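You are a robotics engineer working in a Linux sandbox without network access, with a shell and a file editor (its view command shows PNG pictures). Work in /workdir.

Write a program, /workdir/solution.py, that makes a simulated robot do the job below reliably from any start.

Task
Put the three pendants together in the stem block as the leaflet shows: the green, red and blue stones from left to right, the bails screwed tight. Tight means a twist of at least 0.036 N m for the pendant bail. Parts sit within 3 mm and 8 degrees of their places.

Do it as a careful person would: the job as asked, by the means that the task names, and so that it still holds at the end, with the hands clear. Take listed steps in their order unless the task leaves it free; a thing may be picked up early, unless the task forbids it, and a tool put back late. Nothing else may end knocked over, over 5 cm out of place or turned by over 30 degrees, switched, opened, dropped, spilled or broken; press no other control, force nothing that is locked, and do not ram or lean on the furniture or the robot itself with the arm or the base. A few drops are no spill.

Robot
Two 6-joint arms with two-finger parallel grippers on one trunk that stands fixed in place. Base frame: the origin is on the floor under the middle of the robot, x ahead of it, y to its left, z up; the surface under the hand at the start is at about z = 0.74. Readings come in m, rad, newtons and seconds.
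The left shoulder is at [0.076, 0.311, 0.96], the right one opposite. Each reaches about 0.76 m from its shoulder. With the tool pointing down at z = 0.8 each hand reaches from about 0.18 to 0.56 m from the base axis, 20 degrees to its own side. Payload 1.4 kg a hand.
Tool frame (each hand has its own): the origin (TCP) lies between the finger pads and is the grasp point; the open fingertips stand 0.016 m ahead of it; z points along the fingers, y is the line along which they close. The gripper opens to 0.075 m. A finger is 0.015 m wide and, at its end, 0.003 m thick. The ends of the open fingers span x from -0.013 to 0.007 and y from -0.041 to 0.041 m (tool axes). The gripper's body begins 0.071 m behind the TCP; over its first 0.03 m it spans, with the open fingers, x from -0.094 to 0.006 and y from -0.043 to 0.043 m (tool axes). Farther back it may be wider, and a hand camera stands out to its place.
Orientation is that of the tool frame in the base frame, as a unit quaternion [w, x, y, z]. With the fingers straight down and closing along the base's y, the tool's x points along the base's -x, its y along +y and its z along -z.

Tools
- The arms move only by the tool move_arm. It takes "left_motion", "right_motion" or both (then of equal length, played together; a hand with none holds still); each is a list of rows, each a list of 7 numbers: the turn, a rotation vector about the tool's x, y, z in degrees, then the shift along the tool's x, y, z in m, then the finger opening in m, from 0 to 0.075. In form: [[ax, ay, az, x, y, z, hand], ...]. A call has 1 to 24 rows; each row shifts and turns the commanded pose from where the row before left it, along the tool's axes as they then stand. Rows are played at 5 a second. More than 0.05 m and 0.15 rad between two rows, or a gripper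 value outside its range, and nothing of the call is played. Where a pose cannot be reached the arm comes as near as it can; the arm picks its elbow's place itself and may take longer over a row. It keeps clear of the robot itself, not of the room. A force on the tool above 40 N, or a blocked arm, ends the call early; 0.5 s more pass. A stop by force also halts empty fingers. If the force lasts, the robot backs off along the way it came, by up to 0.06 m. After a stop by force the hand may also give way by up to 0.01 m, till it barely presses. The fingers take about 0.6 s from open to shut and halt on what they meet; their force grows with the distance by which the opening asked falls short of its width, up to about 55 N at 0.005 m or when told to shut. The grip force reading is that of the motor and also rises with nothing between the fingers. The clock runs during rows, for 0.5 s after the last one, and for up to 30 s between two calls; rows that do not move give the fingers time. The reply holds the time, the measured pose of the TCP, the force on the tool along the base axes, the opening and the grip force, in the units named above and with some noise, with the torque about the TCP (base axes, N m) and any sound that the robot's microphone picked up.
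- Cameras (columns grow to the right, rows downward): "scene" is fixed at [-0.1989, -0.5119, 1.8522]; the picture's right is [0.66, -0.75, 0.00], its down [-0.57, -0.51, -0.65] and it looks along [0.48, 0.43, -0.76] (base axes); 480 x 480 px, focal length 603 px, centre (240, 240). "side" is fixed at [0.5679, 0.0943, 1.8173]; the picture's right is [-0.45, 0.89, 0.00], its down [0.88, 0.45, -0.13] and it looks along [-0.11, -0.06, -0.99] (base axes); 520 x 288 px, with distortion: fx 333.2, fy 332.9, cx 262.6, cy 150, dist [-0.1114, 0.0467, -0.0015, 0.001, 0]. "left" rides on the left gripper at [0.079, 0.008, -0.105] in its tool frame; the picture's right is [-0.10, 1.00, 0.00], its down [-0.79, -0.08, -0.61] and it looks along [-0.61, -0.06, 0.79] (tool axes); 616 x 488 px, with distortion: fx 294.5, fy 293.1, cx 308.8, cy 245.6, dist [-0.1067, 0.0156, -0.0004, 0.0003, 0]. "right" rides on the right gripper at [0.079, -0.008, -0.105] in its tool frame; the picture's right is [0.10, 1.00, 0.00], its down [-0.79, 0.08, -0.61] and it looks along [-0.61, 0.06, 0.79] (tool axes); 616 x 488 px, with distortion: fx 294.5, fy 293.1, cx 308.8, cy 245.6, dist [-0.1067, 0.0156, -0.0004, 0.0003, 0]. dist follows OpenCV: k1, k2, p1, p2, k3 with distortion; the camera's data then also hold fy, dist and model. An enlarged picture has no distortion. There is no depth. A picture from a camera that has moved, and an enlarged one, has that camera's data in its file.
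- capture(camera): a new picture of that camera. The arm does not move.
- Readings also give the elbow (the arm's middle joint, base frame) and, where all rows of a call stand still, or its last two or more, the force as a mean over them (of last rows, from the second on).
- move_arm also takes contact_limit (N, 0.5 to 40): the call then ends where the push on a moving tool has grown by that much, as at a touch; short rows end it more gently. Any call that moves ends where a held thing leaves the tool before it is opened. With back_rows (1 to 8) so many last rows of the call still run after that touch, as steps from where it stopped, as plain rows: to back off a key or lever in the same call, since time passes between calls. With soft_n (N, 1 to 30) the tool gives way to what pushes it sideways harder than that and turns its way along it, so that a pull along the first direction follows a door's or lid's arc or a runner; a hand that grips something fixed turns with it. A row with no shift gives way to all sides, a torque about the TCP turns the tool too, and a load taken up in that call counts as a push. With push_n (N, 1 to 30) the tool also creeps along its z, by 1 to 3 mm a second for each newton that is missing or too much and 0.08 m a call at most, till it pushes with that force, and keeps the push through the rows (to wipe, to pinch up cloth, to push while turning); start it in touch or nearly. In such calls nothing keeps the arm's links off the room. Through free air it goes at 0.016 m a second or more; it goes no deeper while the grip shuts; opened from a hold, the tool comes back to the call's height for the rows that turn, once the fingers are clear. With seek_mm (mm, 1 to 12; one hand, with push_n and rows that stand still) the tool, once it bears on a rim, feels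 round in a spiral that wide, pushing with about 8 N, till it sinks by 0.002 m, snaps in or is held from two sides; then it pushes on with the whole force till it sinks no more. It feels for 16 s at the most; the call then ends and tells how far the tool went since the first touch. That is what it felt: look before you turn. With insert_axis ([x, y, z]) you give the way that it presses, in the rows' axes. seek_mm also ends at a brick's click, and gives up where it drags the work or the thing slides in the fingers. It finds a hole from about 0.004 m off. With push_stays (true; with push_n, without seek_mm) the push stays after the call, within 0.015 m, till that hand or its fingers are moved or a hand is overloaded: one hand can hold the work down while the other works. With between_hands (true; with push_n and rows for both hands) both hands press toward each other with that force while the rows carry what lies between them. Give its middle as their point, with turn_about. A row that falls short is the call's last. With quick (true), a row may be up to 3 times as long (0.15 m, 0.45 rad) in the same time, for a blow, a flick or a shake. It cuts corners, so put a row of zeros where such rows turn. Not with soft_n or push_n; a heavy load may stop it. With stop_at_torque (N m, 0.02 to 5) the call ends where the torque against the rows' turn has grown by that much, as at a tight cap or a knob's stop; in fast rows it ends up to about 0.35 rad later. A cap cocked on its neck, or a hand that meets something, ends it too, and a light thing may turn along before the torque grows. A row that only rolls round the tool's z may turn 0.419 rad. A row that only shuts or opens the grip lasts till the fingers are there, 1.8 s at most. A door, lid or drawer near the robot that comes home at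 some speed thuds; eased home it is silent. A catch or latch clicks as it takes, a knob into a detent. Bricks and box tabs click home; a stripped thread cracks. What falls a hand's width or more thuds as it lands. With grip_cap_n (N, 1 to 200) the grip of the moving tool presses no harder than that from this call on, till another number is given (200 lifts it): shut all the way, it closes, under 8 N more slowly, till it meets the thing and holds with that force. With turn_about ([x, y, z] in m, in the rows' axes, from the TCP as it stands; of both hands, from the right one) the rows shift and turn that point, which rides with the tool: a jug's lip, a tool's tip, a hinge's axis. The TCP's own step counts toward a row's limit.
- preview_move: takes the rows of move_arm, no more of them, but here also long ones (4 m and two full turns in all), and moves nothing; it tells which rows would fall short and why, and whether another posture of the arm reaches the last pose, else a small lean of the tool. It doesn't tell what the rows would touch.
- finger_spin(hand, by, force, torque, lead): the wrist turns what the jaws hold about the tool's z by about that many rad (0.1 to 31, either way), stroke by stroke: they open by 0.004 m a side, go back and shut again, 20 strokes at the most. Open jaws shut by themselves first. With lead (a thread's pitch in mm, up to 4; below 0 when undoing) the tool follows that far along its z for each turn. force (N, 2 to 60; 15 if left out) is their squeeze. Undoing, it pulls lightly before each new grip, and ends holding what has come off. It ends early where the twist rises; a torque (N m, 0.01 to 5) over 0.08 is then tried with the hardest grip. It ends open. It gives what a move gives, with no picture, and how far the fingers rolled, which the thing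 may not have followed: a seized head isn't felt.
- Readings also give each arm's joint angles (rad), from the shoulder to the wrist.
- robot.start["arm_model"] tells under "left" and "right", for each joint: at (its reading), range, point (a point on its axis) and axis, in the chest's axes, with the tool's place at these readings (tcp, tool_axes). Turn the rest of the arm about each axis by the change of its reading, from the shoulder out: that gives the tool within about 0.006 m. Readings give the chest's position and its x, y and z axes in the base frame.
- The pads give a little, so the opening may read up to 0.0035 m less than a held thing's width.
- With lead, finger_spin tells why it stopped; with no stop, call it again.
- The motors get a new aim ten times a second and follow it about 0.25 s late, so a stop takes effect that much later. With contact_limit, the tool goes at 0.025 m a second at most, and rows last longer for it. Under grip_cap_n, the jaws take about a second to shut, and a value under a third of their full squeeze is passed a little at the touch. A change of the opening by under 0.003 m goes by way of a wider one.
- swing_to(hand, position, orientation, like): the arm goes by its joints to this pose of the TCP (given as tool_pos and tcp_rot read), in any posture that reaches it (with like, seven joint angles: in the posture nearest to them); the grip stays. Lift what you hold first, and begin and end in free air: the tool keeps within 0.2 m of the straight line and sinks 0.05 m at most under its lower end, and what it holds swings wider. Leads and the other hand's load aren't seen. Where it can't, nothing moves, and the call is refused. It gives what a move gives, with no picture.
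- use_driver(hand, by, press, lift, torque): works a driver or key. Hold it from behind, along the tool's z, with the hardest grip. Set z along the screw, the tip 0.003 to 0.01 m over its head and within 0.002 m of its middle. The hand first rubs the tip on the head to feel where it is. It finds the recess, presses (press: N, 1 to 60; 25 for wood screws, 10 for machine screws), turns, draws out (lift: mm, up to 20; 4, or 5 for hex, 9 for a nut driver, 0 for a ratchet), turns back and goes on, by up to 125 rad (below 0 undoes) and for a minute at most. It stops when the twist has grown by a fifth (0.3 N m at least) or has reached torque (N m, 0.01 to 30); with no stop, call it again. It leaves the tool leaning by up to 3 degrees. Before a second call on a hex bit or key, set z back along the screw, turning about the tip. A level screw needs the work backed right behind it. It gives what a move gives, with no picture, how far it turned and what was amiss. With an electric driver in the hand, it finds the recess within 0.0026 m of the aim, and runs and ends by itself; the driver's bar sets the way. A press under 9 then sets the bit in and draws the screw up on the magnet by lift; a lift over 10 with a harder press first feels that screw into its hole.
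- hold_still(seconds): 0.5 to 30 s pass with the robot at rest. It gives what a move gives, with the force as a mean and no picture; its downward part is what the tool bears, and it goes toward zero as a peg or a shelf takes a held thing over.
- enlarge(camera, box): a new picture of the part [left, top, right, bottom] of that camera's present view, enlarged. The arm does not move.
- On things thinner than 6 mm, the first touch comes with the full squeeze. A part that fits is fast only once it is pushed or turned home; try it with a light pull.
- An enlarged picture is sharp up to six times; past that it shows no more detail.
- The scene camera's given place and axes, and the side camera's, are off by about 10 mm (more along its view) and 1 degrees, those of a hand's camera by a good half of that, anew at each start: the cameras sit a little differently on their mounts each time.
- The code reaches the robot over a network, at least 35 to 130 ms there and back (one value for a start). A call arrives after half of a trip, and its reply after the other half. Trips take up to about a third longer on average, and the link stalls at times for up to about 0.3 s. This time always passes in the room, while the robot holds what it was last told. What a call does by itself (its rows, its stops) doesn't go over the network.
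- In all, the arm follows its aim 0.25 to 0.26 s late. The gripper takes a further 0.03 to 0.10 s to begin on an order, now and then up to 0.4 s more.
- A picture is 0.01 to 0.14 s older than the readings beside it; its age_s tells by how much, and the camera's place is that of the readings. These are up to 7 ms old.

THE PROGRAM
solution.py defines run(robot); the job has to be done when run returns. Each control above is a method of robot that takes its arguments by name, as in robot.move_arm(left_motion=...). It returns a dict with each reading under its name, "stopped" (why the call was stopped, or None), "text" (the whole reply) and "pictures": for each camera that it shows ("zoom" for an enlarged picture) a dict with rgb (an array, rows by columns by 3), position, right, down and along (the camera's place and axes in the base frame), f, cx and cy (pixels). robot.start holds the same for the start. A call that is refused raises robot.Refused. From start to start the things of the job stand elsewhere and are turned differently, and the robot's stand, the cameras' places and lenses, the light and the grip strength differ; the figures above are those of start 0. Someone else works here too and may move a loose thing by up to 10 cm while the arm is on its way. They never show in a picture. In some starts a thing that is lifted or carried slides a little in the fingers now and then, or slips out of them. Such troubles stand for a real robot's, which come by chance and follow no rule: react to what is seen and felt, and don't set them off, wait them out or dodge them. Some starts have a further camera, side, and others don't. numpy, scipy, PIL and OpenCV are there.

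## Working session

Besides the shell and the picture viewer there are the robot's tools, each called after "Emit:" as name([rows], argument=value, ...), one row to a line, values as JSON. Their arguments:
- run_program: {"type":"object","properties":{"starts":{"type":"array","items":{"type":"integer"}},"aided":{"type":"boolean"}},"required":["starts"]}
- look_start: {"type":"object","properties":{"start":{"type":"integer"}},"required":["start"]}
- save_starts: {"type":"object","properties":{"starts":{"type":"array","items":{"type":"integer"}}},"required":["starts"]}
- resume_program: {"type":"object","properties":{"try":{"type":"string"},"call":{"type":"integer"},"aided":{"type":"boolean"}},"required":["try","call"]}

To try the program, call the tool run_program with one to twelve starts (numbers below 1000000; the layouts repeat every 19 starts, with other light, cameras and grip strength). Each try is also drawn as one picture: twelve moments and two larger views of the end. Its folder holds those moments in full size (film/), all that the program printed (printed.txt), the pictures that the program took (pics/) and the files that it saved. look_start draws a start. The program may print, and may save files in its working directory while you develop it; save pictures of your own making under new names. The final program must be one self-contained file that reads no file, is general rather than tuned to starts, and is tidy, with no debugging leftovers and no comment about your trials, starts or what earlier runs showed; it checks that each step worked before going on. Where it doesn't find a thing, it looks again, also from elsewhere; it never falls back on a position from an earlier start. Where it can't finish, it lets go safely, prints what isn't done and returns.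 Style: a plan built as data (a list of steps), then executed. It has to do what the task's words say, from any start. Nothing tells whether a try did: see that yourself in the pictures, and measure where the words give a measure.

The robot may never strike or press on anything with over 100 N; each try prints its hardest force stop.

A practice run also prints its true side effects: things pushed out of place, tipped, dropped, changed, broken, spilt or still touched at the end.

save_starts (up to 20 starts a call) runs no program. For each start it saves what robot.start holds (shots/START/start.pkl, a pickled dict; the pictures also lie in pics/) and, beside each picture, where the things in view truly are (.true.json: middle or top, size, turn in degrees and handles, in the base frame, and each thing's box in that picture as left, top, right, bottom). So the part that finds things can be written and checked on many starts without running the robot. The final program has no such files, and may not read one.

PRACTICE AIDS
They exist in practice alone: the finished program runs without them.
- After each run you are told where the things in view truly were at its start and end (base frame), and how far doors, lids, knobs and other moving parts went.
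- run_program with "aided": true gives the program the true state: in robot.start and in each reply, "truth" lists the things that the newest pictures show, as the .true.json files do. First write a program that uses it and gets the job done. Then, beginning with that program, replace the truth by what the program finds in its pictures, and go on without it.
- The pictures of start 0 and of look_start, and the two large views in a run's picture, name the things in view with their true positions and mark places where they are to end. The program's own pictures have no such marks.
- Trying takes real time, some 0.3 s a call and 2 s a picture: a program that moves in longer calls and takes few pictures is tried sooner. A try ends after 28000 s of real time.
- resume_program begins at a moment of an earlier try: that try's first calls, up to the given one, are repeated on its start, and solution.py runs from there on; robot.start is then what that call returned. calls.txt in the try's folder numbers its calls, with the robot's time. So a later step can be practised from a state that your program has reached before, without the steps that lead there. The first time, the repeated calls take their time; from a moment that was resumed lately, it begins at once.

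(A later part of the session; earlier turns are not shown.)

```bash
cd /workdir && cat src/10_geom.py src/20_shapes.py src/30_vision.py
```

```text
import contextlib
import functools
import itertools
import time
from dataclasses import dataclass, replace

import cv2
import numpy as np
from scipy.ndimage import gaussian_filter1d
from scipy.spatial.transform import Rotation

MM, DEG = 1e-3, np.pi / 180
X, Y, Z = np.eye(3)
RANDOM = np.random.default_rng(0)


class Trouble(Exception):
    """A step did not work out."""


# ---------------------------------------------------------------- poses

def rot(vector):
    return cv2.Rodrigues(np.asarray(vector, float))[0]


def rotvec(matrix):
    return Rotation.from_matrix(matrix).as_rotvec()


def pose(place=(0, 0, 0), axes=np.eye(3)):
    result = np.eye(4)
    result[:3, :3], result[:3, 3] = axes, place
    return result


def level_pose(x, y, z, yaw=0.0):
    return pose((x, y, z), rot(yaw * Z))


def inverse(frame):
    return pose(-frame[:3, 3] @ frame[:3, :3], frame[:3, :3].T)


def carry(frame, points):
    return np.asarray(points) @ frame[:3, :3].T + frame[:3, 3]


def nudged(frame, step):
    """The frame shifted by step[:3] and turned about its own origin by step[3:]."""
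    return pose(frame[:3, 3] + step[:3], rot(step[3:]) @ frame[:3, :3])


def gap(goal, frame):
    """The step that nudges the frame onto the goal."""
    return np.r_[goal[:3, 3] - frame[:3, 3], rotvec(goal[:3, :3] @ frame[:3, :3].T)]


def raised(frame, height):
    return pose(height * Z) @ frame


def yaw_of(frame):
    return np.arctan2(frame[1, 0], frame[0, 0])


def wrapped(angle, period=2 * np.pi):
    return (angle + period / 2) % period - period / 2


def norm(vectors):
    return np.linalg.norm(vectors, axis=-1)


def unit(vectors):
    return vectors / np.maximum(norm(vectors), 1e-12)[..., None]


def cross_matrix(v):
    return np.array([[0, -v[2], v[1]], [v[2], 0, -v[0]], [-v[1], v[0], 0]])


# ---------------------------------------------------------------- arm kinematics

SIDES = {"left": 1, "right": -1}
DOWN = np.diag([-1.0, 1.0, -1.0])
AXES = np.array([Z, Y, Y, Y, X, Z])
LINKS = np.array([[.02, 0, 0], [0, 0, .264], [.245, 0, .06], [0, 0, -.074], [0, 0, 0], [-.044, 0, -.1663]])
LOWEST = np.array([-2.0, -1.536, -1.05, -3.107, -1.536, -2.06])  # the elbow is kept from stretching out
HIGHEST = np.array([2.0, 2.06, 1.48, -.035, 1.536, 2.06])
MASSES = [(1, 1.47, (0, 0, .13)), (2, .98, (.12, 0, .055)), (3, .47, (0, 0, -.055)),
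          (4, .4, (0, 0, 0)), (5, .9, (0, 0, -.08))]


def arm_base(side):
    return pose((.06, .3 * SIDES[side], .96))


def chain(joints):
    """The tool's pose in the arm's base, and each joint's origin and axes."""
    place, axes, origins, turns = np.zeros(3), np.eye(3), [], []
    for axis, link, angle in zip(AXES, LINKS, joints):
        axes = axes @ rot(axis * angle)
        origins.append(place)
        turns.append(axes)
        place = place + axes @ link
    return pose(place, axes @ DOWN), np.array(origins), np.array(turns)


def solve_joints(tool):
    """The joint angles for a tool pose in the arm's base; None beyond the arm's length."""
    hand = tool[:3, :3] @ DOWN
    wrist = tool[:3, 3] - hand @ LINKS[5]
    swing = np.arctan2(wrist[1], wrist[0])
    back = rot(-swing * Z)
    hand = back @ hand
    pitch = np.arctan2(hand[0, 2], hand[2, 2])
    out, _, up = back @ wrist - rot(pitch * Y) @ LINKS[3] - LINKS[0]
    span, upper, fore = np.hypot(out, up), LINKS[1, 2], np.hypot(LINKS[2, 0], LINKS[2, 2])
    if not .05 < span < upper + fore:
        return None
    shoulder = np.arctan2(out, up) - np.arccos((upper ** 2 + span ** 2 - fore ** 2) / (2 * upper * span))
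    elbow = np.arccos((span ** 2 - upper ** 2 - fore ** 2) / (2 * upper * fore)) - np.arctan2(LINKS[2, 0], LINKS[2, 2])
    return np.array([swing, shoulder, elbow, pitch - shoulder - elbow,
                     -np.arcsin(np.clip(hand[1, 2], -1, 1)), np.arctan2(hand[1, 0], hand[1, 1])])


def gravity_torques(joints):
    _, origins, turns = chain(joints)
    axes = np.einsum("jab,jb->ja", turns, AXES)
    torques = np.zeros(6)
    for j, mass, centre in MASSES:
        levers = origins[j] + turns[j] @ centre - origins[:j + 1]
        torques[:j + 1] += 9.81 * mass * (levers[:, 0] * axes[:j + 1, 1] - levers[:, 1] * axes[:j + 1, 0])
    return torques


def hand_axes(heading, tilt=0.0, lean=0.0, roll=0.0):
    """Tool axes: fingers down, then tilted towards the heading, leant sideways and rolled."""
    return rot(heading * Z) @ rot(-tilt * Y) @ rot(lean * X) @ rot(roll * Z) @ DOWN


# ---------------------------------------------------------------- shapes (written in mm)

def box(length, width, bottom, top, x=0.0, y=0.0):
    corners = itertools.product((x - length / 2, x + length / 2), (y - width / 2, y + width / 2), (bottom, top))
    return np.array(list(corners)) * MM


def lathe(*profile, sides=40):
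    """The points of a solid of revolution about z, from (radius, height) pairs."""
    angles = np.arange(sides) * 2 * np.pi / sides
    return np.array([(r * np.cos(a), r * np.sin(a), z) for r, z in profile for a in angles]) * MM


def arc(radius, angle, count, centre=0.0):
    return [(centre + radius * np.cos(a), radius * np.sin(a)) for a in np.linspace(-angle, angle, count) * DEG]


@dataclass(frozen=True, eq=False)
class Shape:
    solids: list            # convex pieces that make up the silhouette
    upper_marks: list = ()  # flat figures seen from +z
    lower_marks: list = ()  # flat figures seen from -z
    cue: tuple = None       # how the inside differs from the outside, in tones; None for any way
    fixtures: list = ()     # further pieces that are only in the hand's way


@dataclass(frozen=True, eq=False)
class Kind:
    """A kind of part. Its frame is at its middle, with z as it points up in the pendant."""
    shape: Shape
    width: float    # across the grip
    grip: float     # where it is held, above its middle
    mouth: float    # where it first meets the pin or socket, above its middle
    seat: float     # where its middle ends up, above the table
    let_go: float   # from how far above its seat it may slide home by itself
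    squeeze: float  # the grip force
    rests: tuple    # the ways in which it can lie about: (height of its middle, turn about y, turn about its own z)
    steady: float   # from how many degrees of tilt it rights itself
    area: tuple     # the least and the most that it covers in a picture


def board(*fixtures):
    return Shape([box(220, 200, 0, 9)], [box(220, 200, 9, 9)], cue=(0, 1, -.5), fixtures=fixtures)


def dome(up):
    """A pierced dome with its hub up (1) or down (-1)."""
    outside = [lathe((r, up * z)) for r, z in ((20.6, -2.45), (18, -2.45), (4.75, 4.4))]
    inside = [lathe((r, up * z)) for r, z in ((20.6, -4.5), (18, -4.5), (4.75, 2.6))]
    profile = [(r, up * z) for r, z in ((20.6, -4.5), (20.6, -2.45), (14, 1), (10, 2.7), (4.75, 4.4))]
    return Shape([lathe(*profile)], *(outside, inside)[::up])


TABLE = 0.74
FLOORS = np.array([0, 9, 20.5]) * MM
SLOTS = (-70, 0, 70)
BOARDS = {"left": board(box(200, 30, 9, 21, y=65), *[box(10, 10, 9, 25, x, y) for x in SLOTS for y in (0, -65)]),
          "right": board(*[box(10, 10, 9, 33, x, 40) for x in SLOTS], *[box(14, 14, 9, 20, x, -45) for x in SLOTS])}
BLOCK = Shape([box(219.7, 53.7, 0, 19.9)], [box(219.7, 53.7, 19.9, 19.9)] + [box(13, 13, 19.9, 19.9, x) for x in SLOTS],
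              cue=(-.2, 1, 1), fixtures=[box(86, 3, 0, 20.5, y=-27.5)])
BLOCK_TOP, PIN_TIP = 20 * MM, 59 * MM
BAIL_OVER_DOME = 20 * MM  # from middle to middle, where the thread takes
STEM = Kind(Shape([np.r_[box(9, 9, -25, -25), box(12, 12, -23.5, -.8), box(10.4, 10.4, .5, .5)],
                   lathe((1.45, .5), (1.45, 24.2), (.8, 25))]),
            *np.array([12, -5, -25, 34, -1]) * MM, 40, ((25, 0, 0), (6, 90, 0)), 16, (150, 650))
LOWER_DOME = Kind(dome(-1), *np.array([40, 3.2, -4.5, 39, 2]) * MM, 15, ((4.5, 0, 0), (4.5, 180, 0)), 30, (300, 1600))
STONE = Kind(Shape([lathe(*arc(6.8, 65, 15))], [lathe((2, 5.4))], [lathe((2, -5.4))]),
             *np.array([13, 0, -6.2, 43, 5]) * MM, 20, ((6.3, 0, 0),), 18, (60, 260))
UPPER_DOME = Kind(dome(1), *np.array([40, -2, 2.6, 48, 2.5]) * MM, 15, LOWER_DOME.rests, 30, LOWER_DOME.area)
BAIL = Kind(Shape([lathe((5.8, -12), (6.4, -11.4), (6.4, -3.3), (3, .3)),
                   lathe(*arc(1.15, 90, 5, centre=5), sides=24)[:, [0, 2, 1]] + 6.1 * MM * Z],
                  [lathe((6.3, -3.3))], [lathe((5.8, -12)), lathe((2.7, -12))]),
            *np.array([12, -6, -12, 64.5, 1]) * MM, 20, ((12, 0, 0), (6.2, 90, 25), (6.2, 90, 90), (6.2, 90, 155)), 26, (70, 700))

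OPEN = 75 * MM
FINGER = [MM * np.array([(5.5, 0, 16), (-4.9, 0, 16), (5.5, 0, 2.2), (-17.3, 0, 2.3), (-1.5, 2.9, -49.5),
                         (-63.2, 2.95, -49.4), (5.9, 2, 16.7), (5.9, 3, 15.6), (6.1, 7.6, -11.3)]),
          MM * np.array([(6.1, 7.6, -11.3), (6.3, 23.4, -49.5), (4, 4.9, -49.5), (-50, 23.4, -49.5)])]
HEEL = MM * np.array([(-70, 0, -49.5), (-70, 24, -49.5), (-33, 0, -11.3), (-33, 7.6, -11.3)])
HAND_BODY = box(108, 136, -100, -50, x=-42)


def finger_solids(opening, pieces=FINGER):
    return [(piece + opening / 2 * Y) * (1, sign, 1) for sign in (1, -1) for piece in pieces]


def camera_mount(side):
    along, right = unit(np.array([-.6091, -.0598 * SIDES[side], .7909])), np.array([-.0977 * SIDES[side], .9952, 0])
    right = unit(right - along * (right @ along))
    return pose((.0792, .0076 * SIDES[side], -.1047), np.c_[right, np.cross(along, right), along])


def edge_points(solid, spacing):
    """Points along all the lines between a solid's corners."""
    points = np.concatenate([np.linspace(a, b, 2 + int(norm(b - a) / spacing)) for a, b in itertools.combinations(solid, 2)])
    return np.r_[solid, points[np.unique(np.round(points / spacing), axis=0, return_index=True)[1]]]


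HAND_BULK = {side: np.array([HAND_BODY - 20 * MM * Z, carry(camera_mount(side), box(48, 48, -28, 2))]) for side in SIDES}


@functools.cache
def hand_points(side, opening):
    return np.concatenate([edge_points(solid, 5 * MM) for solid in finger_solids(opening, [FINGER[0], np.r_[FINGER[1], HEEL]])]
                          + [edge_points(solid, 15 * MM) for solid in HAND_BULK[side]])

# ---------------------------------------------------------------- fitting a shape to a picture

class Cone:
    """The rays from the camera that meet a convex solid."""

    def __init__(self, points):
        rays = unit(points)
        middle = unit(rays.mean(0))
        across = unit(np.cross(middle, X if abs(middle[0]) < .8 else Y))
        flat = rays @ np.c_[across, np.cross(middle, across)] / np.maximum(rays @ middle, .02)[:, None]
        self.starts = points[cv2.convexHull((1e3 * flat).astype(np.float32), returnPoints=False)[:, 0]]
        self.ends = np.roll(self.starts, -1, 0)
        self.normals = unit(np.cross(self.ends, self.starts))
        self.distance = norm(points.mean(0))

    def covers(self, points, margin):
        return (unit(points) @ self.normals.T < margin).all(-1)

    def border(self, spacing):
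        """Evenly spread points of the outline, with its outward normals in the picture."""
        marks = np.r_[0, np.cumsum(norm(unit(self.ends) - unit(self.starts)))]
        at = np.interp(np.arange(spacing / 2, marks[-1], spacing), marks, np.arange(len(marks)))
        edge = np.minimum(at.astype(int), len(self.starts) - 1)
        points = self.starts[edge] + (at - edge)[:, None] * (self.ends - self.starts)[edge]
        return points, unit(self.normals[edge, :2])


@dataclass
class Fit:
    frame: np.ndarray        # the shape's pose in the camera frame
    information: np.ndarray  # what the picture tells about a nudge of that pose
    pull: np.ndarray         # the information times the nudge that the picture alone asks for
    support: float           # the share of the outline that lies on an edge
    surprise: float          # the distance from the expected pose, in standard deviations

    @property
    def merit(self):
        return self.support - .01 * self.surprise ** 2

    def differs(self, other):
        """Whether two outlines lie farther apart than sheen and blur account for."""
        step = gap(self.frame, other.frame)
        return step @ self.information @ step > 400


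class View:
    """An undistorted picture from a hand camera, with the arm's readings at that moment."""

    def __init__(self, picture, side, reading):
        self.side, self.reading = side, reading
        self.rgb = np.asarray(picture["rgb"], np.float32)
        self.size = np.array(self.rgb.shape[1::-1])
        self.focal, self.centre = picture["f"], np.array([picture["cx"], picture["cy"]]) - .5
        red, green, blue = np.moveaxis(np.log(self.rgb + 12), 2, 0)
        self.tones = np.dstack([(red + green + blue) / 3, 2.5 * (red - green), 2.5 * (blue - green)])

    def project(self, points):
        return points[..., :2] / np.maximum(points[..., 2:], 1e-4) * self.focal + self.centre

    def rays(self, pixels):
        flat = (np.asarray(pixels) - self.centre) / self.focal
        return np.concatenate([flat, np.ones_like(flat[..., :1])], -1)

    def shows(self, points, border=5):
        pixels = self.project(points)
        return (points[..., 2] > .02) & ((pixels > border) & (pixels < self.size - 1 - border)).all(-1)

    @staticmethod
    def sample(image, pixels):
        return cv2.remap(image, pixels.astype(np.float32), None, cv2.INTER_LINEAR, borderMode=cv2.BORDER_REPLICATE)

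    def outline(self, shape, frame, hidden, most=160):
        """The visible points of a shape's edges in the camera frame, their normals, and which are silhouette."""
        eye = inverse(frame)[:3, 3]
        marks = [m for m in shape.upper_marks if unit(eye - m.mean(0))[2] > .15]
        marks += [m for m in shape.lower_marks if unit(eye - m.mean(0))[2] < -.15]
        solids = [Cone(carry(frame, solid)) for solid in shape.solids]
        pieces = []
        for cone in solids + [Cone(carry(frame, mark)) for mark in marks]:
            points, normals = cone.border(3 / self.focal)
            keep, outer = self.shows(points), cone in solids
            inside = np.zeros(len(points), bool)
            for other in solids:
                if other is not cone:
                    inside |= other.covers(points, -.5 / self.focal)
            keep &= ~inside if outer else inside
            pieces.append(np.c_[points, normals, np.full(len(points), outer)][keep])
        found = np.concatenate(pieces)
        found = found[~hidden(found[:, :3])]
        if len(found) > most:
            rarity = np.cumsum(np.exp(8 * found[:, 3:5] @ found[::3, 3:5].T).sum(1).clip(3000) ** -.8)
            found = found[np.unique(np.searchsorted(rarity, np.linspace(0, rarity[-1], most, endpoint=False)))]
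        return found[:, :3], found[:, 3:5], found[:, 5] > 0

    def exposure(self, shape, frame, hidden):
        """The share of a shape's edges that is not hidden."""
        points = self.outline(shape, frame, lambda points: np.zeros(len(points), bool))[0]
        return np.sum(~hidden(points)) / max(len(points), 1)

    def motion(self, points, frame):
        """How the points move in the picture with a nudge of the frame."""
        flat = np.concatenate([np.broadcast_to(np.eye(2), (len(points), 2, 2)),
                               -(points[:, :2] / points[:, 2:])[..., None]], 2) * (self.focal / points[:, 2, None, None])
        return np.concatenate([flat, np.cross((points - frame[:3, 3])[:, None], flat)], 2)

    def nearest_edges(self, pixels, normals, reach):
        """For each pixel, the way along its normal to the best edge, and whether there is one."""
        ways = np.arange(-np.ceil(reach) - 3, np.ceil(reach) + 3.1, .5)
        lines = pixels[:, None] + ways[:, None] * normals[:, None]
        along = (normals[:, ::-1] * (1, -1))[:, None]
        colours = sum(self.sample(self.rgb, lines + k * along) for k in (-2, -1, 0, 1, 2)) / 5
        slope = 2 * norm(gaussian_filter1d(colours, 1.6, axis=1, order=1))
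        before, here, after = slope[:, 5:-7], slope[:, 6:-6], slope[:, 7:-5]
        peaks = (here >= before) & (here > after) & (here > 2 + .02 * colours[:, 6:-6].mean(2))
        best = np.arange(len(pixels)), (peaks * np.sqrt(here) * np.exp(-(ways[6:-6] / reach) ** 2)).argmax(1)
        fine = .25 * (before - after)[best] / np.minimum((before - 2 * here + after)[best], -1e-6)
        return ways[6:-6][best[1]] + np.clip(fine, -.25, .25), peaks[best]

    def contrast(self, shape, pixels, normals, outer, width):
        """How well each of several outlines, given by their pixels, parts unlike tones."""
        tones = cv2.GaussianBlur(self.tones, None, max(.8, width / 2))
        step = self.sample(tones, pixels - width * normals) - self.sample(tones, pixels + width * normals)
        change = norm(step)
        if shape.cue is not None:
            change = np.where(outer, step @ unit(np.array(shape.cue)), change * (width < 2.5) / 2)
        return (change / (np.abs(change) + .25)).mean(-1)

    def search(self, shape, frame, root, hidden, count=900):
        """The best pose among those that the belief allows, by a cloud of guesses that narrows."""
        guesses = 1.4 * RANDOM.standard_normal((count, 6))
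        best, width = np.zeros(6), None
        for _ in range(9):
            at = nudged(frame, root @ best)
            points, normals, outer = self.outline(shape, at, hidden, 90)
            if len(points) < 8:
                break
            motion = self.motion(points, at) @ root
            across = np.einsum("pi,pij->pj", normals, motion)
            width = max(1.2, min(12.0, np.sqrt((across ** 2).sum(1).mean()) / 2.5) if width is None else width / 1.6)
            pixels = self.project(points) + ((guesses - best) @ motion.reshape(-1, 6).T).reshape(count, -1, 2)
            merit = self.contrast(shape, pixels, normals, outer, width) - .002 * norm(guesses) ** 2
            leaders = guesses[np.argsort(-merit)[:count // 30]]
            settled = width == 1.2 and np.abs(across @ (leaders[0] - best)).mean() < 1
            best = leaders[0]
            if settled:
                break
            spread = np.linalg.cholesky(np.linalg.inv(2 * np.eye(6) + 3 * across.T @ across / len(points) / width ** 2))
            guesses = np.repeat(leaders, 30, 0) + RANDOM.standard_normal((count, 6)) @ spread.T
            guesses[::30] = leaders
        return best

    def fit(self, shape, frame, covariance, hidden):
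        """Fit a shape that is expected at a pose with some covariance; None if too little of it is in view."""
        values, vectors = np.linalg.eigh(covariance)
        root = vectors * np.sqrt(np.maximum(values, 1e-14))
        guess = self.search(shape, frame, root, hidden)
        for reach in (3.5, 2.5, 2.0):
            at = nudged(frame, root @ guess)
            points, normals, outer = self.outline(shape, at, hidden)
            if len(points) < 12:
                return None
            scatter = np.hypot(.35, .08 * MM * self.focal / points[:, 2])
            ways, found = self.nearest_edges(self.project(points), normals, reach * max(1, 1.5 * scatter.mean()))
            across = np.einsum("pi,pij->pj", normals, self.motion(points, at))
            slopes, change = across @ root, np.zeros(6)
            for softness in (4, 3, 2, 1.5, 1.5):
                misses = (ways - slopes @ change) / scatter
                trust = found / (1 + (misses / softness) ** 2) ** 2 / scatter ** 2 * min(1, 40 / len(points))
                weights = np.diag(trust)
                for swell in (2.5 * scatter * outer, 2.5 * scatter * ~outer):  # blur and sheen widen or narrow whole outlines
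                    weights -= np.outer(trust * swell, trust * swell) / (1 + trust @ swell ** 2)
                change = np.linalg.solve(np.eye(6) + slopes.T @ weights @ slopes, slopes.T @ weights @ ways - guess)
            guess = guess + change
        misses = ways - slopes @ change
        in_shadow = np.abs(carry(inverse(at), points)[:, 2]) < .01 * MM  # where a slab meets the table
        return Fit(nudged(frame, root @ guess), across.T @ weights @ across, across.T @ weights @ misses,
                   np.average(found & (np.abs(misses) < 2.5 * scatter), weights=1 - .75 * in_shadow), norm(guess))
```

```bash
cd /workdir && cat src/40_belief.py src/50_scene.py
```

```text
# ---------------------------------------------------------------- what is where

@dataclass
class Reading:
    """An arm as its motors tell it."""
    joints: np.ndarray
    sense: np.ndarray  # which way each joint has just turned, from -1 to 1
    opening: float

    def gains(self):
        """How offsets, sag, backlash, slack and drift add to the read angles."""
        return np.hstack([np.eye(6), np.diag(gravity_torques(self.joints)), np.diag(self.sense), np.eye(6), np.eye(6)])


def spread(shift, turn):
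    """Standard deviations of a pose, from mm and degrees (one value, or one for each axis)."""
    return np.r_[np.broadcast_to(shift, 3) * MM, np.broadcast_to(turn, 3) * DEG]


SLACK = np.array([1.6, .8, 1.0, 1.3, 1.5, 2.0, 1.5, 2, 2, 3, 3, 3]) * 1e-3
JOINT_ERRORS = np.r_[np.zeros(6), 0, .0007, .0005, .005, .011, 0, -.002, -.0008, 0, 0, -.001, 0, np.zeros(12)]
JOINT_SPREAD = np.r_[.012, .02, .02, .07, .05, .05, 0, .001, .002, .005, .006, .01, np.full(6, .0007), SLACK]


class Belief:
    """A Kalman filter over the arms' joint errors and over poses that hang from one another."""

    def __init__(self):
        self.values, self.parents, self.slots, self.readings = {}, {}, {}, {}
        self.covariance = np.zeros((0, 0))

    def put(self, name, value, deviations, parent=None):
        """Set an entry anew, forgetting what was known of it."""
        if name not in self.slots:
            size = len(self.covariance)
            self.slots[name] = np.arange(size, size + len(deviations))
            self.covariance = np.pad(self.covariance, (0, len(deviations)))
        self.values[name], self.parents[name] = value, parent
        self.covariance[self.slots[name]] = self.covariance[:, self.slots[name]] = 0
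        self.loosen(name, deviations)

    def loosen(self, name, deviations):
        self.covariance[self.slots[name], self.slots[name]] += deviations ** 2

    @contextlib.contextmanager
    def supposing(self):
        """Whatever is put or taken in within this context is undone afterwards."""
        kept = {key: value.copy() for key, value in vars(self).items()}
        try:
            yield
        finally:
            vars(self).update(kept)

    def read(self, side, reading):
        """Take an arm's new reading; slack changes with any move of a joint, drift with the arm's posture."""
        if reading is self.readings.get(side):
            return
        name = side, "joints"
        turned = reading.joints - self.readings.get(side, reading).joints
        kept = np.exp(-np.r_[np.abs(turned) / .02, np.full(6, norm(turned) / 1.5)] - .005)
        slack = self.slots[name][-12:]
        self.values[name] = self.values[name] * np.r_[np.ones(18), kept]
        self.covariance[slack] *= kept[:, None]
        self.covariance[:, slack] *= kept
        self.covariance[slack, slack] += (1 - kept ** 2) * SLACK ** 2
        self.readings[side] = reading

    def trace(self, name):
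        """An entry's pose in the world, and the twist of that pose for each unknown."""
        if name is None:
            return np.eye(4), np.zeros((6, len(self.covariance)))
        frame, twists = self.trace(self.parents[name])
        value = self.values[name]
        if value.ndim == 1:
            reading = self.readings[name[0]]
            gains = reading.gains()
            tool, origins, turns = chain(reading.joints + gains @ value)
            axes = np.einsum("jab,jb->ja", turns, AXES) @ frame[:3, :3].T
            twists[:, self.slots[name]] = np.c_[np.cross(carry(frame, origins), axes), axes].T @ gains
            return frame @ tool, twists
        axes, frame = frame[:3, :3], frame @ value
        twists[:, self.slots[name]] = np.block([[axes, cross_matrix(frame[:3, 3]) @ axes], [np.zeros((3, 3)), axes]])
        return frame, twists

    def frame(self, name):
        return self.trace(name)[0]

    def relative(self, name, viewer):
        """An entry's pose in the viewer's frame, and the nudge of that pose for each unknown."""
        (frame, twists), (eye, eye_twists) = self.trace(name), self.trace(viewer)
        shift, turn = np.split(twists - eye_twists, 2)
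        return inverse(eye) @ frame, np.r_[eye[:3, :3].T @ (shift - cross_matrix(frame[:3, 3]) @ turn), eye[:3, :3].T @ turn]

    def expect(self, name, viewer):
        frame, slopes = self.relative(name, viewer)
        return frame, slopes @ self.covariance @ slopes.T

    def absorb(self, name, viewer, fit, weight=1.0):
        """Take in a fitted pose."""
        information, pull = weight * fit.information, weight * fit.pull
        start, change = dict(self.values), np.zeros(len(self.covariance))
        for _ in range(3):
            frame, slopes = self.relative(name, viewer)
            shared = self.covariance @ slopes.T
            gain = shared @ np.linalg.inv(np.eye(6) + information @ slopes @ shared)
            change = gain @ (information @ (gap(fit.frame, frame) + slopes @ change) + pull)
            for key, value in start.items():
                step = change[self.slots[key]]
                self.values[key] = value + step if value.ndim == 1 else nudged(value, step)
        self.covariance = self.covariance - gain @ information @ shared.T
        self.covariance = (self.covariance + self.covariance.T) / 2

GRID_STEP = 2 * MM
GRID = np.stack(np.meshgrid(np.arange(.17, .8, GRID_STEP), np.arange(-.62, .62, GRID_STEP), indexing="ij"), -1)
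WOOD_TINT, GREY_TINT = np.array([.7, -.47]), np.array([.2, .33])
SLABS = {**{f"{side} board": (BOARDS[side], WOOD_TINT, GRID[..., 1] * sign > .05) for side, sign in SIDES.items()},
         "block": (BLOCK, GREY_TINT, True)}
STONE_TINTS = {"green": np.array([-1.3, -.45]), "red": np.array([2.2, -.25]), "blue": np.array([-.1, 1.7])}
FACETS = unit(np.array([way for way in itertools.product((-1, 0, 1), (-1, 0, 1), (0, 1)) if any(way)]))


def behind_box(eye, points, solid):
    """Whether the lines from the eye to the points run into a box."""
    ends = (np.array([solid.min(0), solid.max(0)])[:, None] - eye) / (points - eye + 1e-12)
    return np.maximum(ends.min(0).max(-1), 0) < np.minimum(ends.max(0).min(-1), 1.002)


class Scene(Belief):
    """The belief about the arms and the things, and how pictures bear on it."""

    def __init__(self):
        super().__init__()
        self.shapes, self.table_tints = {}, {}
        self.doubt_arms()

    def doubt_arms(self):
        """Give the arms' errors their full uncertainty, keeping the present estimates."""
        for side in SIDES:
            parent = None
            for link, value, deviations in (("base", arm_base(side), spread((14, 8, 4), (.4, 1, .1))),
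                                            ("joints", JOINT_ERRORS, JOINT_SPREAD),
                                            ("tool", np.eye(4), spread(.5, .15)),
                                            ("camera", camera_mount(side), spread(6, .45))):
                self.put((side, link), self.values.get((side, link), value), deviations, parent)
                parent = side, link

    def add(self, name, shape, frame, deviations, parent=None):
        self.shapes[name] = shape
        self.put(name, frame, deviations, parent)

    def hang(self, name, parent, deviations, frame=None):
        """Let a thing ride with another one from now on."""
        frame = self.frame(name) if frame is None else frame
        self.put(name, inverse(self.frame(parent)) @ frame, deviations, parent)

    def forget(self, name):
        """Take a thing out of the scene; its last pose is kept."""
        self.shapes.pop(name, None)
        self.hang(name, None, np.zeros(6))

    def slabs(self):
        return [name for name in self.shapes if name in SLABS]

    def points(self, name):
        return carry(self.frame(name), np.concatenate(self.shapes[name].solids))

    def floor(self, place):
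        """The height of the surface under a place."""
        tops = [0]
        for name in self.slabs():
            spot = carry(inverse(self.frame(name)), place)[:2]
            for solid in (*self.shapes[name].solids, *self.shapes[name].fixtures):
                low, high = solid[:, :2].min(0), solid[:, :2].max(0)
                if ((low < spot) & (spot < high) & (high - low > .02)).all():
                    tops.append(solid[:, 2].max())
        return TABLE + max(tops)

    def room(self, *ignored):
        """A measure of how near some points come to the table and the things on it."""
        walls = []
        for name, shape in self.shapes.items():
            if name not in ignored:
                frame = self.frame(name)
                normals = FACETS @ rot(yaw_of(frame) * Z).T
                walls += [np.c_[normals, (carry(frame, solid) @ normals.T).max(0)] for solid in (*shape.solids, *shape.fixtures)]
        normals, offsets = np.split(np.array(walls), [3], -1)

        def clearance(points):
            low = points[points[:, 2] < TABLE + .1]
            return (normals @ low.T - offsets).max(1).min(initial=points[:, 2].min() - TABLE)
        return clearance

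    def camera(self, view):
        """Go to the moment of a view; gives the name of its camera."""
        self.read(view.side, view.reading)
        return view.side, "camera"

    def hider(self, view, others=(), own=None):
        """A test for points in the camera frame that lie behind the hand, the other things or a thing's own fixtures."""
        world = inverse(self.frame(self.camera(view)))
        tool = inverse(self.values[view.side, "camera"])
        hand = [Cone(carry(tool, solid)) for solid in finger_solids(view.reading.opening) + [HAND_BODY]]
        things, boxes = [], []
        for name in others:
            frame, shape = world @ self.frame(name), self.shapes[name]
            solids = shape.solids if name != own else ()
            if shape.fixtures:
                boxes += [(inverse(frame), solid) for solid in (*solids, *shape.fixtures)]
            elif view.shows(frame[:3, 3], -200):
                things += [Cone(carry(frame, solid)) for solid in solids]

        def hidden(points):
            covered = np.any([cone.covers(points, .004 + 2 / view.focal) for cone in hand], 0)
            for cone in things:
                covered |= cone.covers(points, 2 / view.focal) & (norm(points) > cone.distance)
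            for back, solid in boxes:
                covered |= behind_box(back[:3, 3], carry(back, points), solid)
            return covered
        return hidden

    def exposure(self, view, name):
        """The share of a thing that a view should show."""
        frame = self.relative(name, self.camera(view))[0]
        return view.exposure(self.shapes[name], frame, self.hider(view, self.shapes, name)) * view.shows(frame[:3, 3])

    def match(self, view, name):
        """Fit a thing in a view; None if too little of it shows."""
        return view.fit(self.shapes[name], *self.expect(name, self.camera(view)), self.hider(view, self.shapes, name))

    def see(self, view, name, play=None):
        """Fit a thing, which may have moved by some play, and take the result in. Gives its merit; zero if it is not there."""
        fit = self.match(view, name)
        for scale, enough in ((1, .87), (3, .6)):
            if play is not None and fit and fit.merit < enough:
                with self.supposing():
                    self.loosen(name, scale * play)
                    moved = self.match(view, name)
                if moved and moved.merit > max(.65, fit.merit + .1):
                    self.loosen(name, scale * play * moved.differs(fit))
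                    fit = moved
        if fit is None or fit.merit < .5:
            return 0
        self.absorb(name, self.camera(view), fit, 1 if name in SLABS else .1)
        return fit.merit

    def see_fingers(self, view):
        """Find how the camera sits on the hand from the fingers' outline."""
        names = (view.side, "tool"), self.camera(view)
        frame, covariance = self.expect(*names)
        fit = view.fit(Shape(finger_solids(view.reading.opening), cue=(-1, .5, .5)), frame, covariance,
                       lambda points: carry(inverse(frame), points)[:, 2] < -.035)
        if fit is None or fit.support < .65:
            return False
        self.absorb(*names, fit)
        return True

    def top_view(self, view, height):
        """A view's tones on the grid at some height, relative to the table's, and where it shows the grid."""
        eye = self.frame(self.camera(view))
        points = carry(inverse(eye), np.dstack([GRID, np.full(GRID.shape[:2], height)]))
        shown = view.shows(points) & (norm(points) < 2 * (eye[2, 3] - height))
        shown[shown] = ~self.hider(view)(points[shown])
        tones = view.sample(cv2.GaussianBlur(view.tones, None, 1), view.project(points))
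        seen = tones[shown]
        table = np.median(seen[seen[:, 1] < np.percentile(seen[:, 1], 15) + .15], 0)
        self.table_tints.setdefault(view.side, table[1:])
        return tones - table, shown

    def find_slab(self, views, name):
        """Enter a board or the block where the views show a rectangle of its size and tint."""
        shape, tint, allowed = SLABS[name]
        votes, counts = np.zeros((2, *GRID.shape[:2]), np.float32)
        for view in views:
            tones, shown = self.top_view(view, TABLE + .01)
            votes += shown * np.where((norm(tones[..., 1:] - tint) < .5 * norm(tint)) & (tones[..., 0] < .9), 1, -1)
            counts += shown
        best = -np.inf, None
        window = GRID[:161, :161] - GRID[80, 80]
        for yaw in np.arange(-180, 0, 5) * DEG:
            beyond = (np.abs(window @ rot(yaw * Z)[:2, :2]) - shape.solids[0].max(0)[:2]).max(-1)
            inner, outer = beyond < .001, (beyond > .006) & (beyond < .026)
            match = cv2.filter2D(votes / np.maximum(counts, 1), -1, inner / inner.sum() - .5 * outer / outer.sum(),
                                 borderType=cv2.BORDER_CONSTANT) * allowed
            if match.max() > best[0]:
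                best = match.max(), level_pose(*GRID.reshape(-1, 2)[match.argmax()], TABLE, yaw)
        reverse = name in self.shapes and self.frame(name)[:3, 0] @ best[1][:3, 0] < 0
        self.add(name, shape, best[1] @ level_pose(0, 0, 0, np.pi * reverse), spread((25, 25, 0), (0, 0, 8)))

    def confirm(self, views, name):
        """Whether some views show a board or the block about where it is thought to be; the clearest are taken in first."""
        def worth(view):
            fit = self.match(view, name)
            return fit.merit * view.shows(carry(fit.frame, self.shapes[name].solids[0])).mean() if fit else 0
        ranking = sorted(((worth(view), view) for view in views), key=lambda pair: -pair[0])
        return ranking[1][0] > .7 and sum(self.see(view, name) for _, view in ranking) > 3

    def blobs(self, view):
        """Unknown things in a view that are neither table nor wood: (colour or "metal", place, area)."""
        eye = self.frame(self.camera(view))
        pixels = np.stack(np.meshgrid(*[np.arange(0, n, 2.0) for n in view.size]), -1)
        rays = view.rays(pixels)
        falls = -rays @ eye[2, :3]
        points = rays * ((eye[2, 3] - TABLE - .01) / np.maximum(falls, 1e-3))[..., None]
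        places = carry(eye, points)
        shown = (falls > .45 * norm(rays)) & ((places[..., :2] > GRID[0, 0]) & (places[..., :2] < GRID[-1, -1])).all(-1)
        tones = cv2.GaussianBlur(view.tones, None, max(.8, .6 * MM * view.focal / (eye[2, 3] - TABLE)))[::2, ::2]
        known = [name for name, shape in self.shapes.items() if shape not in BOARDS.values()]
        shown[shown] = ~self.hider(view, known)(2 * points[shown])
        tints = tones[..., 1:] - self.table_tints[view.side]
        off_ground = tints - np.clip(tints @ WOOD_TINT / (WOOD_TINT @ WOOD_TINT), 0, 1.4)[..., None] * WOOD_TINT
        masks = {colour: (norm(tints - tint) < .6 * norm(tint)) | ((unit(tints) @ unit(tint) > .93) & (norm(tints) > norm(tint)))
                 for colour, tint in STONE_TINTS.items()}
        masks = {colour: mask & (norm(off_ground) > .45) for colour, mask in masks.items()}
        stones = cv2.dilate(np.any(list(masks.values()), 0).astype(np.uint8), np.ones((7, 7))) > 0
        masks["metal"] = (off_ground @ unit(GREY_TINT) > .17) & ~stones
        areas = (2 * points[..., 2] / view.focal) ** 2 / norm(rays)
        found = []
        for label, mask in masks.items():
            count, numbers = cv2.connectedComponents(cv2.dilate((mask & shown).astype(np.uint8), np.ones((3, 3))))
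            for number in range(1, count):
                blob = (numbers == number) & mask & shown
                if 25 * MM ** 2 < areas[blob].sum() < 1600 * MM ** 2:
                    found.append((label, places[blob].mean(0), areas[blob].sum()))
        return found

    def resting_poses(self, view, kind, spot):
        """The poses in which a part may lie on the line of sight to a spot, each with its deviations."""
        eye = self.frame(self.camera(view))[:3, 3]
        for floor, (height, tip, roll) in itertools.product(TABLE + FLOORS, kind.rests):
            middle = eye + (spot - eye) * (floor + height * MM - eye[2]) / (spot[2] - eye[2])
            if any(abs(self.floor(middle + 6 * MM * way) - floor) < 2 * MM for way in (X, -X, Y, -Y)):
                for yaw in range(0, 360, 30) if tip == 90 else range(0, 180, 30) if kind in (STEM, BAIL) else [0]:
                    yield (pose(middle, rot(yaw * DEG * Z) @ rot(tip * DEG * Y) @ rot(roll * DEG * Z)),
                           spread((4, 4, .5), 12 if tip == 90 else (.5, .5, 12)))

    def bore_axes(self, views, name):
        """Axes with z along a stone's bore, from the dark spot on it."""
        ring, place = lathe((1, 0), sides=12) / MM, self.frame(name)[:3, 3]
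        probes = np.r_[1.2 * ring + 5.4 * Z, 3.3 * ring + 5.8 * Z] * MM
        turns = np.array([rot(np.array([x, y, 0]) * DEG) for x in range(-100, 101, 4) for y in range(-100, 101, 4) if np.hypot(x, y) < 102])
        darkness = np.zeros(len(turns))
        for view, end in itertools.product(views, (1, -1)):
            eye = self.frame(self.camera(view))
            points = carry(inverse(eye), place + end * probes @ turns.transpose(0, 2, 1))
            light = np.log(view.sample(cv2.GaussianBlur(view.rgb.max(-1), None, 1), view.project(points)) + 5)
            step = np.clip(np.percentile(light[:, 12:] - light[:, :12], 25, axis=1), -.1, .4)
            shown = ~self.hider(view, self.shapes, name)(points.mean(1))
            darkness += step * shown * np.clip(4 * end * turns[:, :, 2] @ unit(eye[:3, 3] - place) - 1, 0, 1)
        best = turns[darkness.argmax()]
        return best if best[2, 2] < np.cos(15 * DEG) else np.eye(3)

    def discover(self, views, name, kind, seeds):
        """Enter a part in the likeliest of some poses, if the views bear one of them out."""
        def enter(seed, views):
            self.add(name, kind.shape, *seed)
            return np.mean([self.see(view, name) for view in views if self.exposure(view, name) > .5] or 0)

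        def merit(seed, views):
            with self.supposing():
                return enter(seed, views)
        seeds = sorted(seeds, key=lambda seed: -merit(seed, views[:1]))[:5]
        best, seed = max(((merit(seed, views), seed) for seed in seeds), key=lambda pair: pair[0], default=(0, None))
        if best < .55:
            return False
        enter(seed, views)
        if kind is STONE:
            axes = self.bore_axes(views, name)
            enter((pose(self.frame(name)[:3, 3], axes), spread((1, 1, .5), .5 if axes[2, 2] == 1 else 5)), views)
        return True

    def plate_vote(self, view):
        """Positive if a view shows the block's plate at its front or a bare back; negative for the reverse."""
        block = self.expect("block", self.camera(view))[0]
        hidden, vote = self.hider(view, self.shapes.keys() - {"block"}), 0
        for sign in (1, -1):
            face = np.array([(x, -27.5 * sign, 10) for x in range(-30, 31, 5)]) * MM
            points = carry(block, face)
            points = points[view.shows(points) & ~hidden(points)]
            if len(points) > 5 and -sign * unit(inverse(block)[:3, 3] - face.mean(0))[1] > .25:
                vote += sign * (2 * np.mean(view.sample(view.tones, view.project(points)[None])[..., 2] < -.9) - 1)
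        return vote
```

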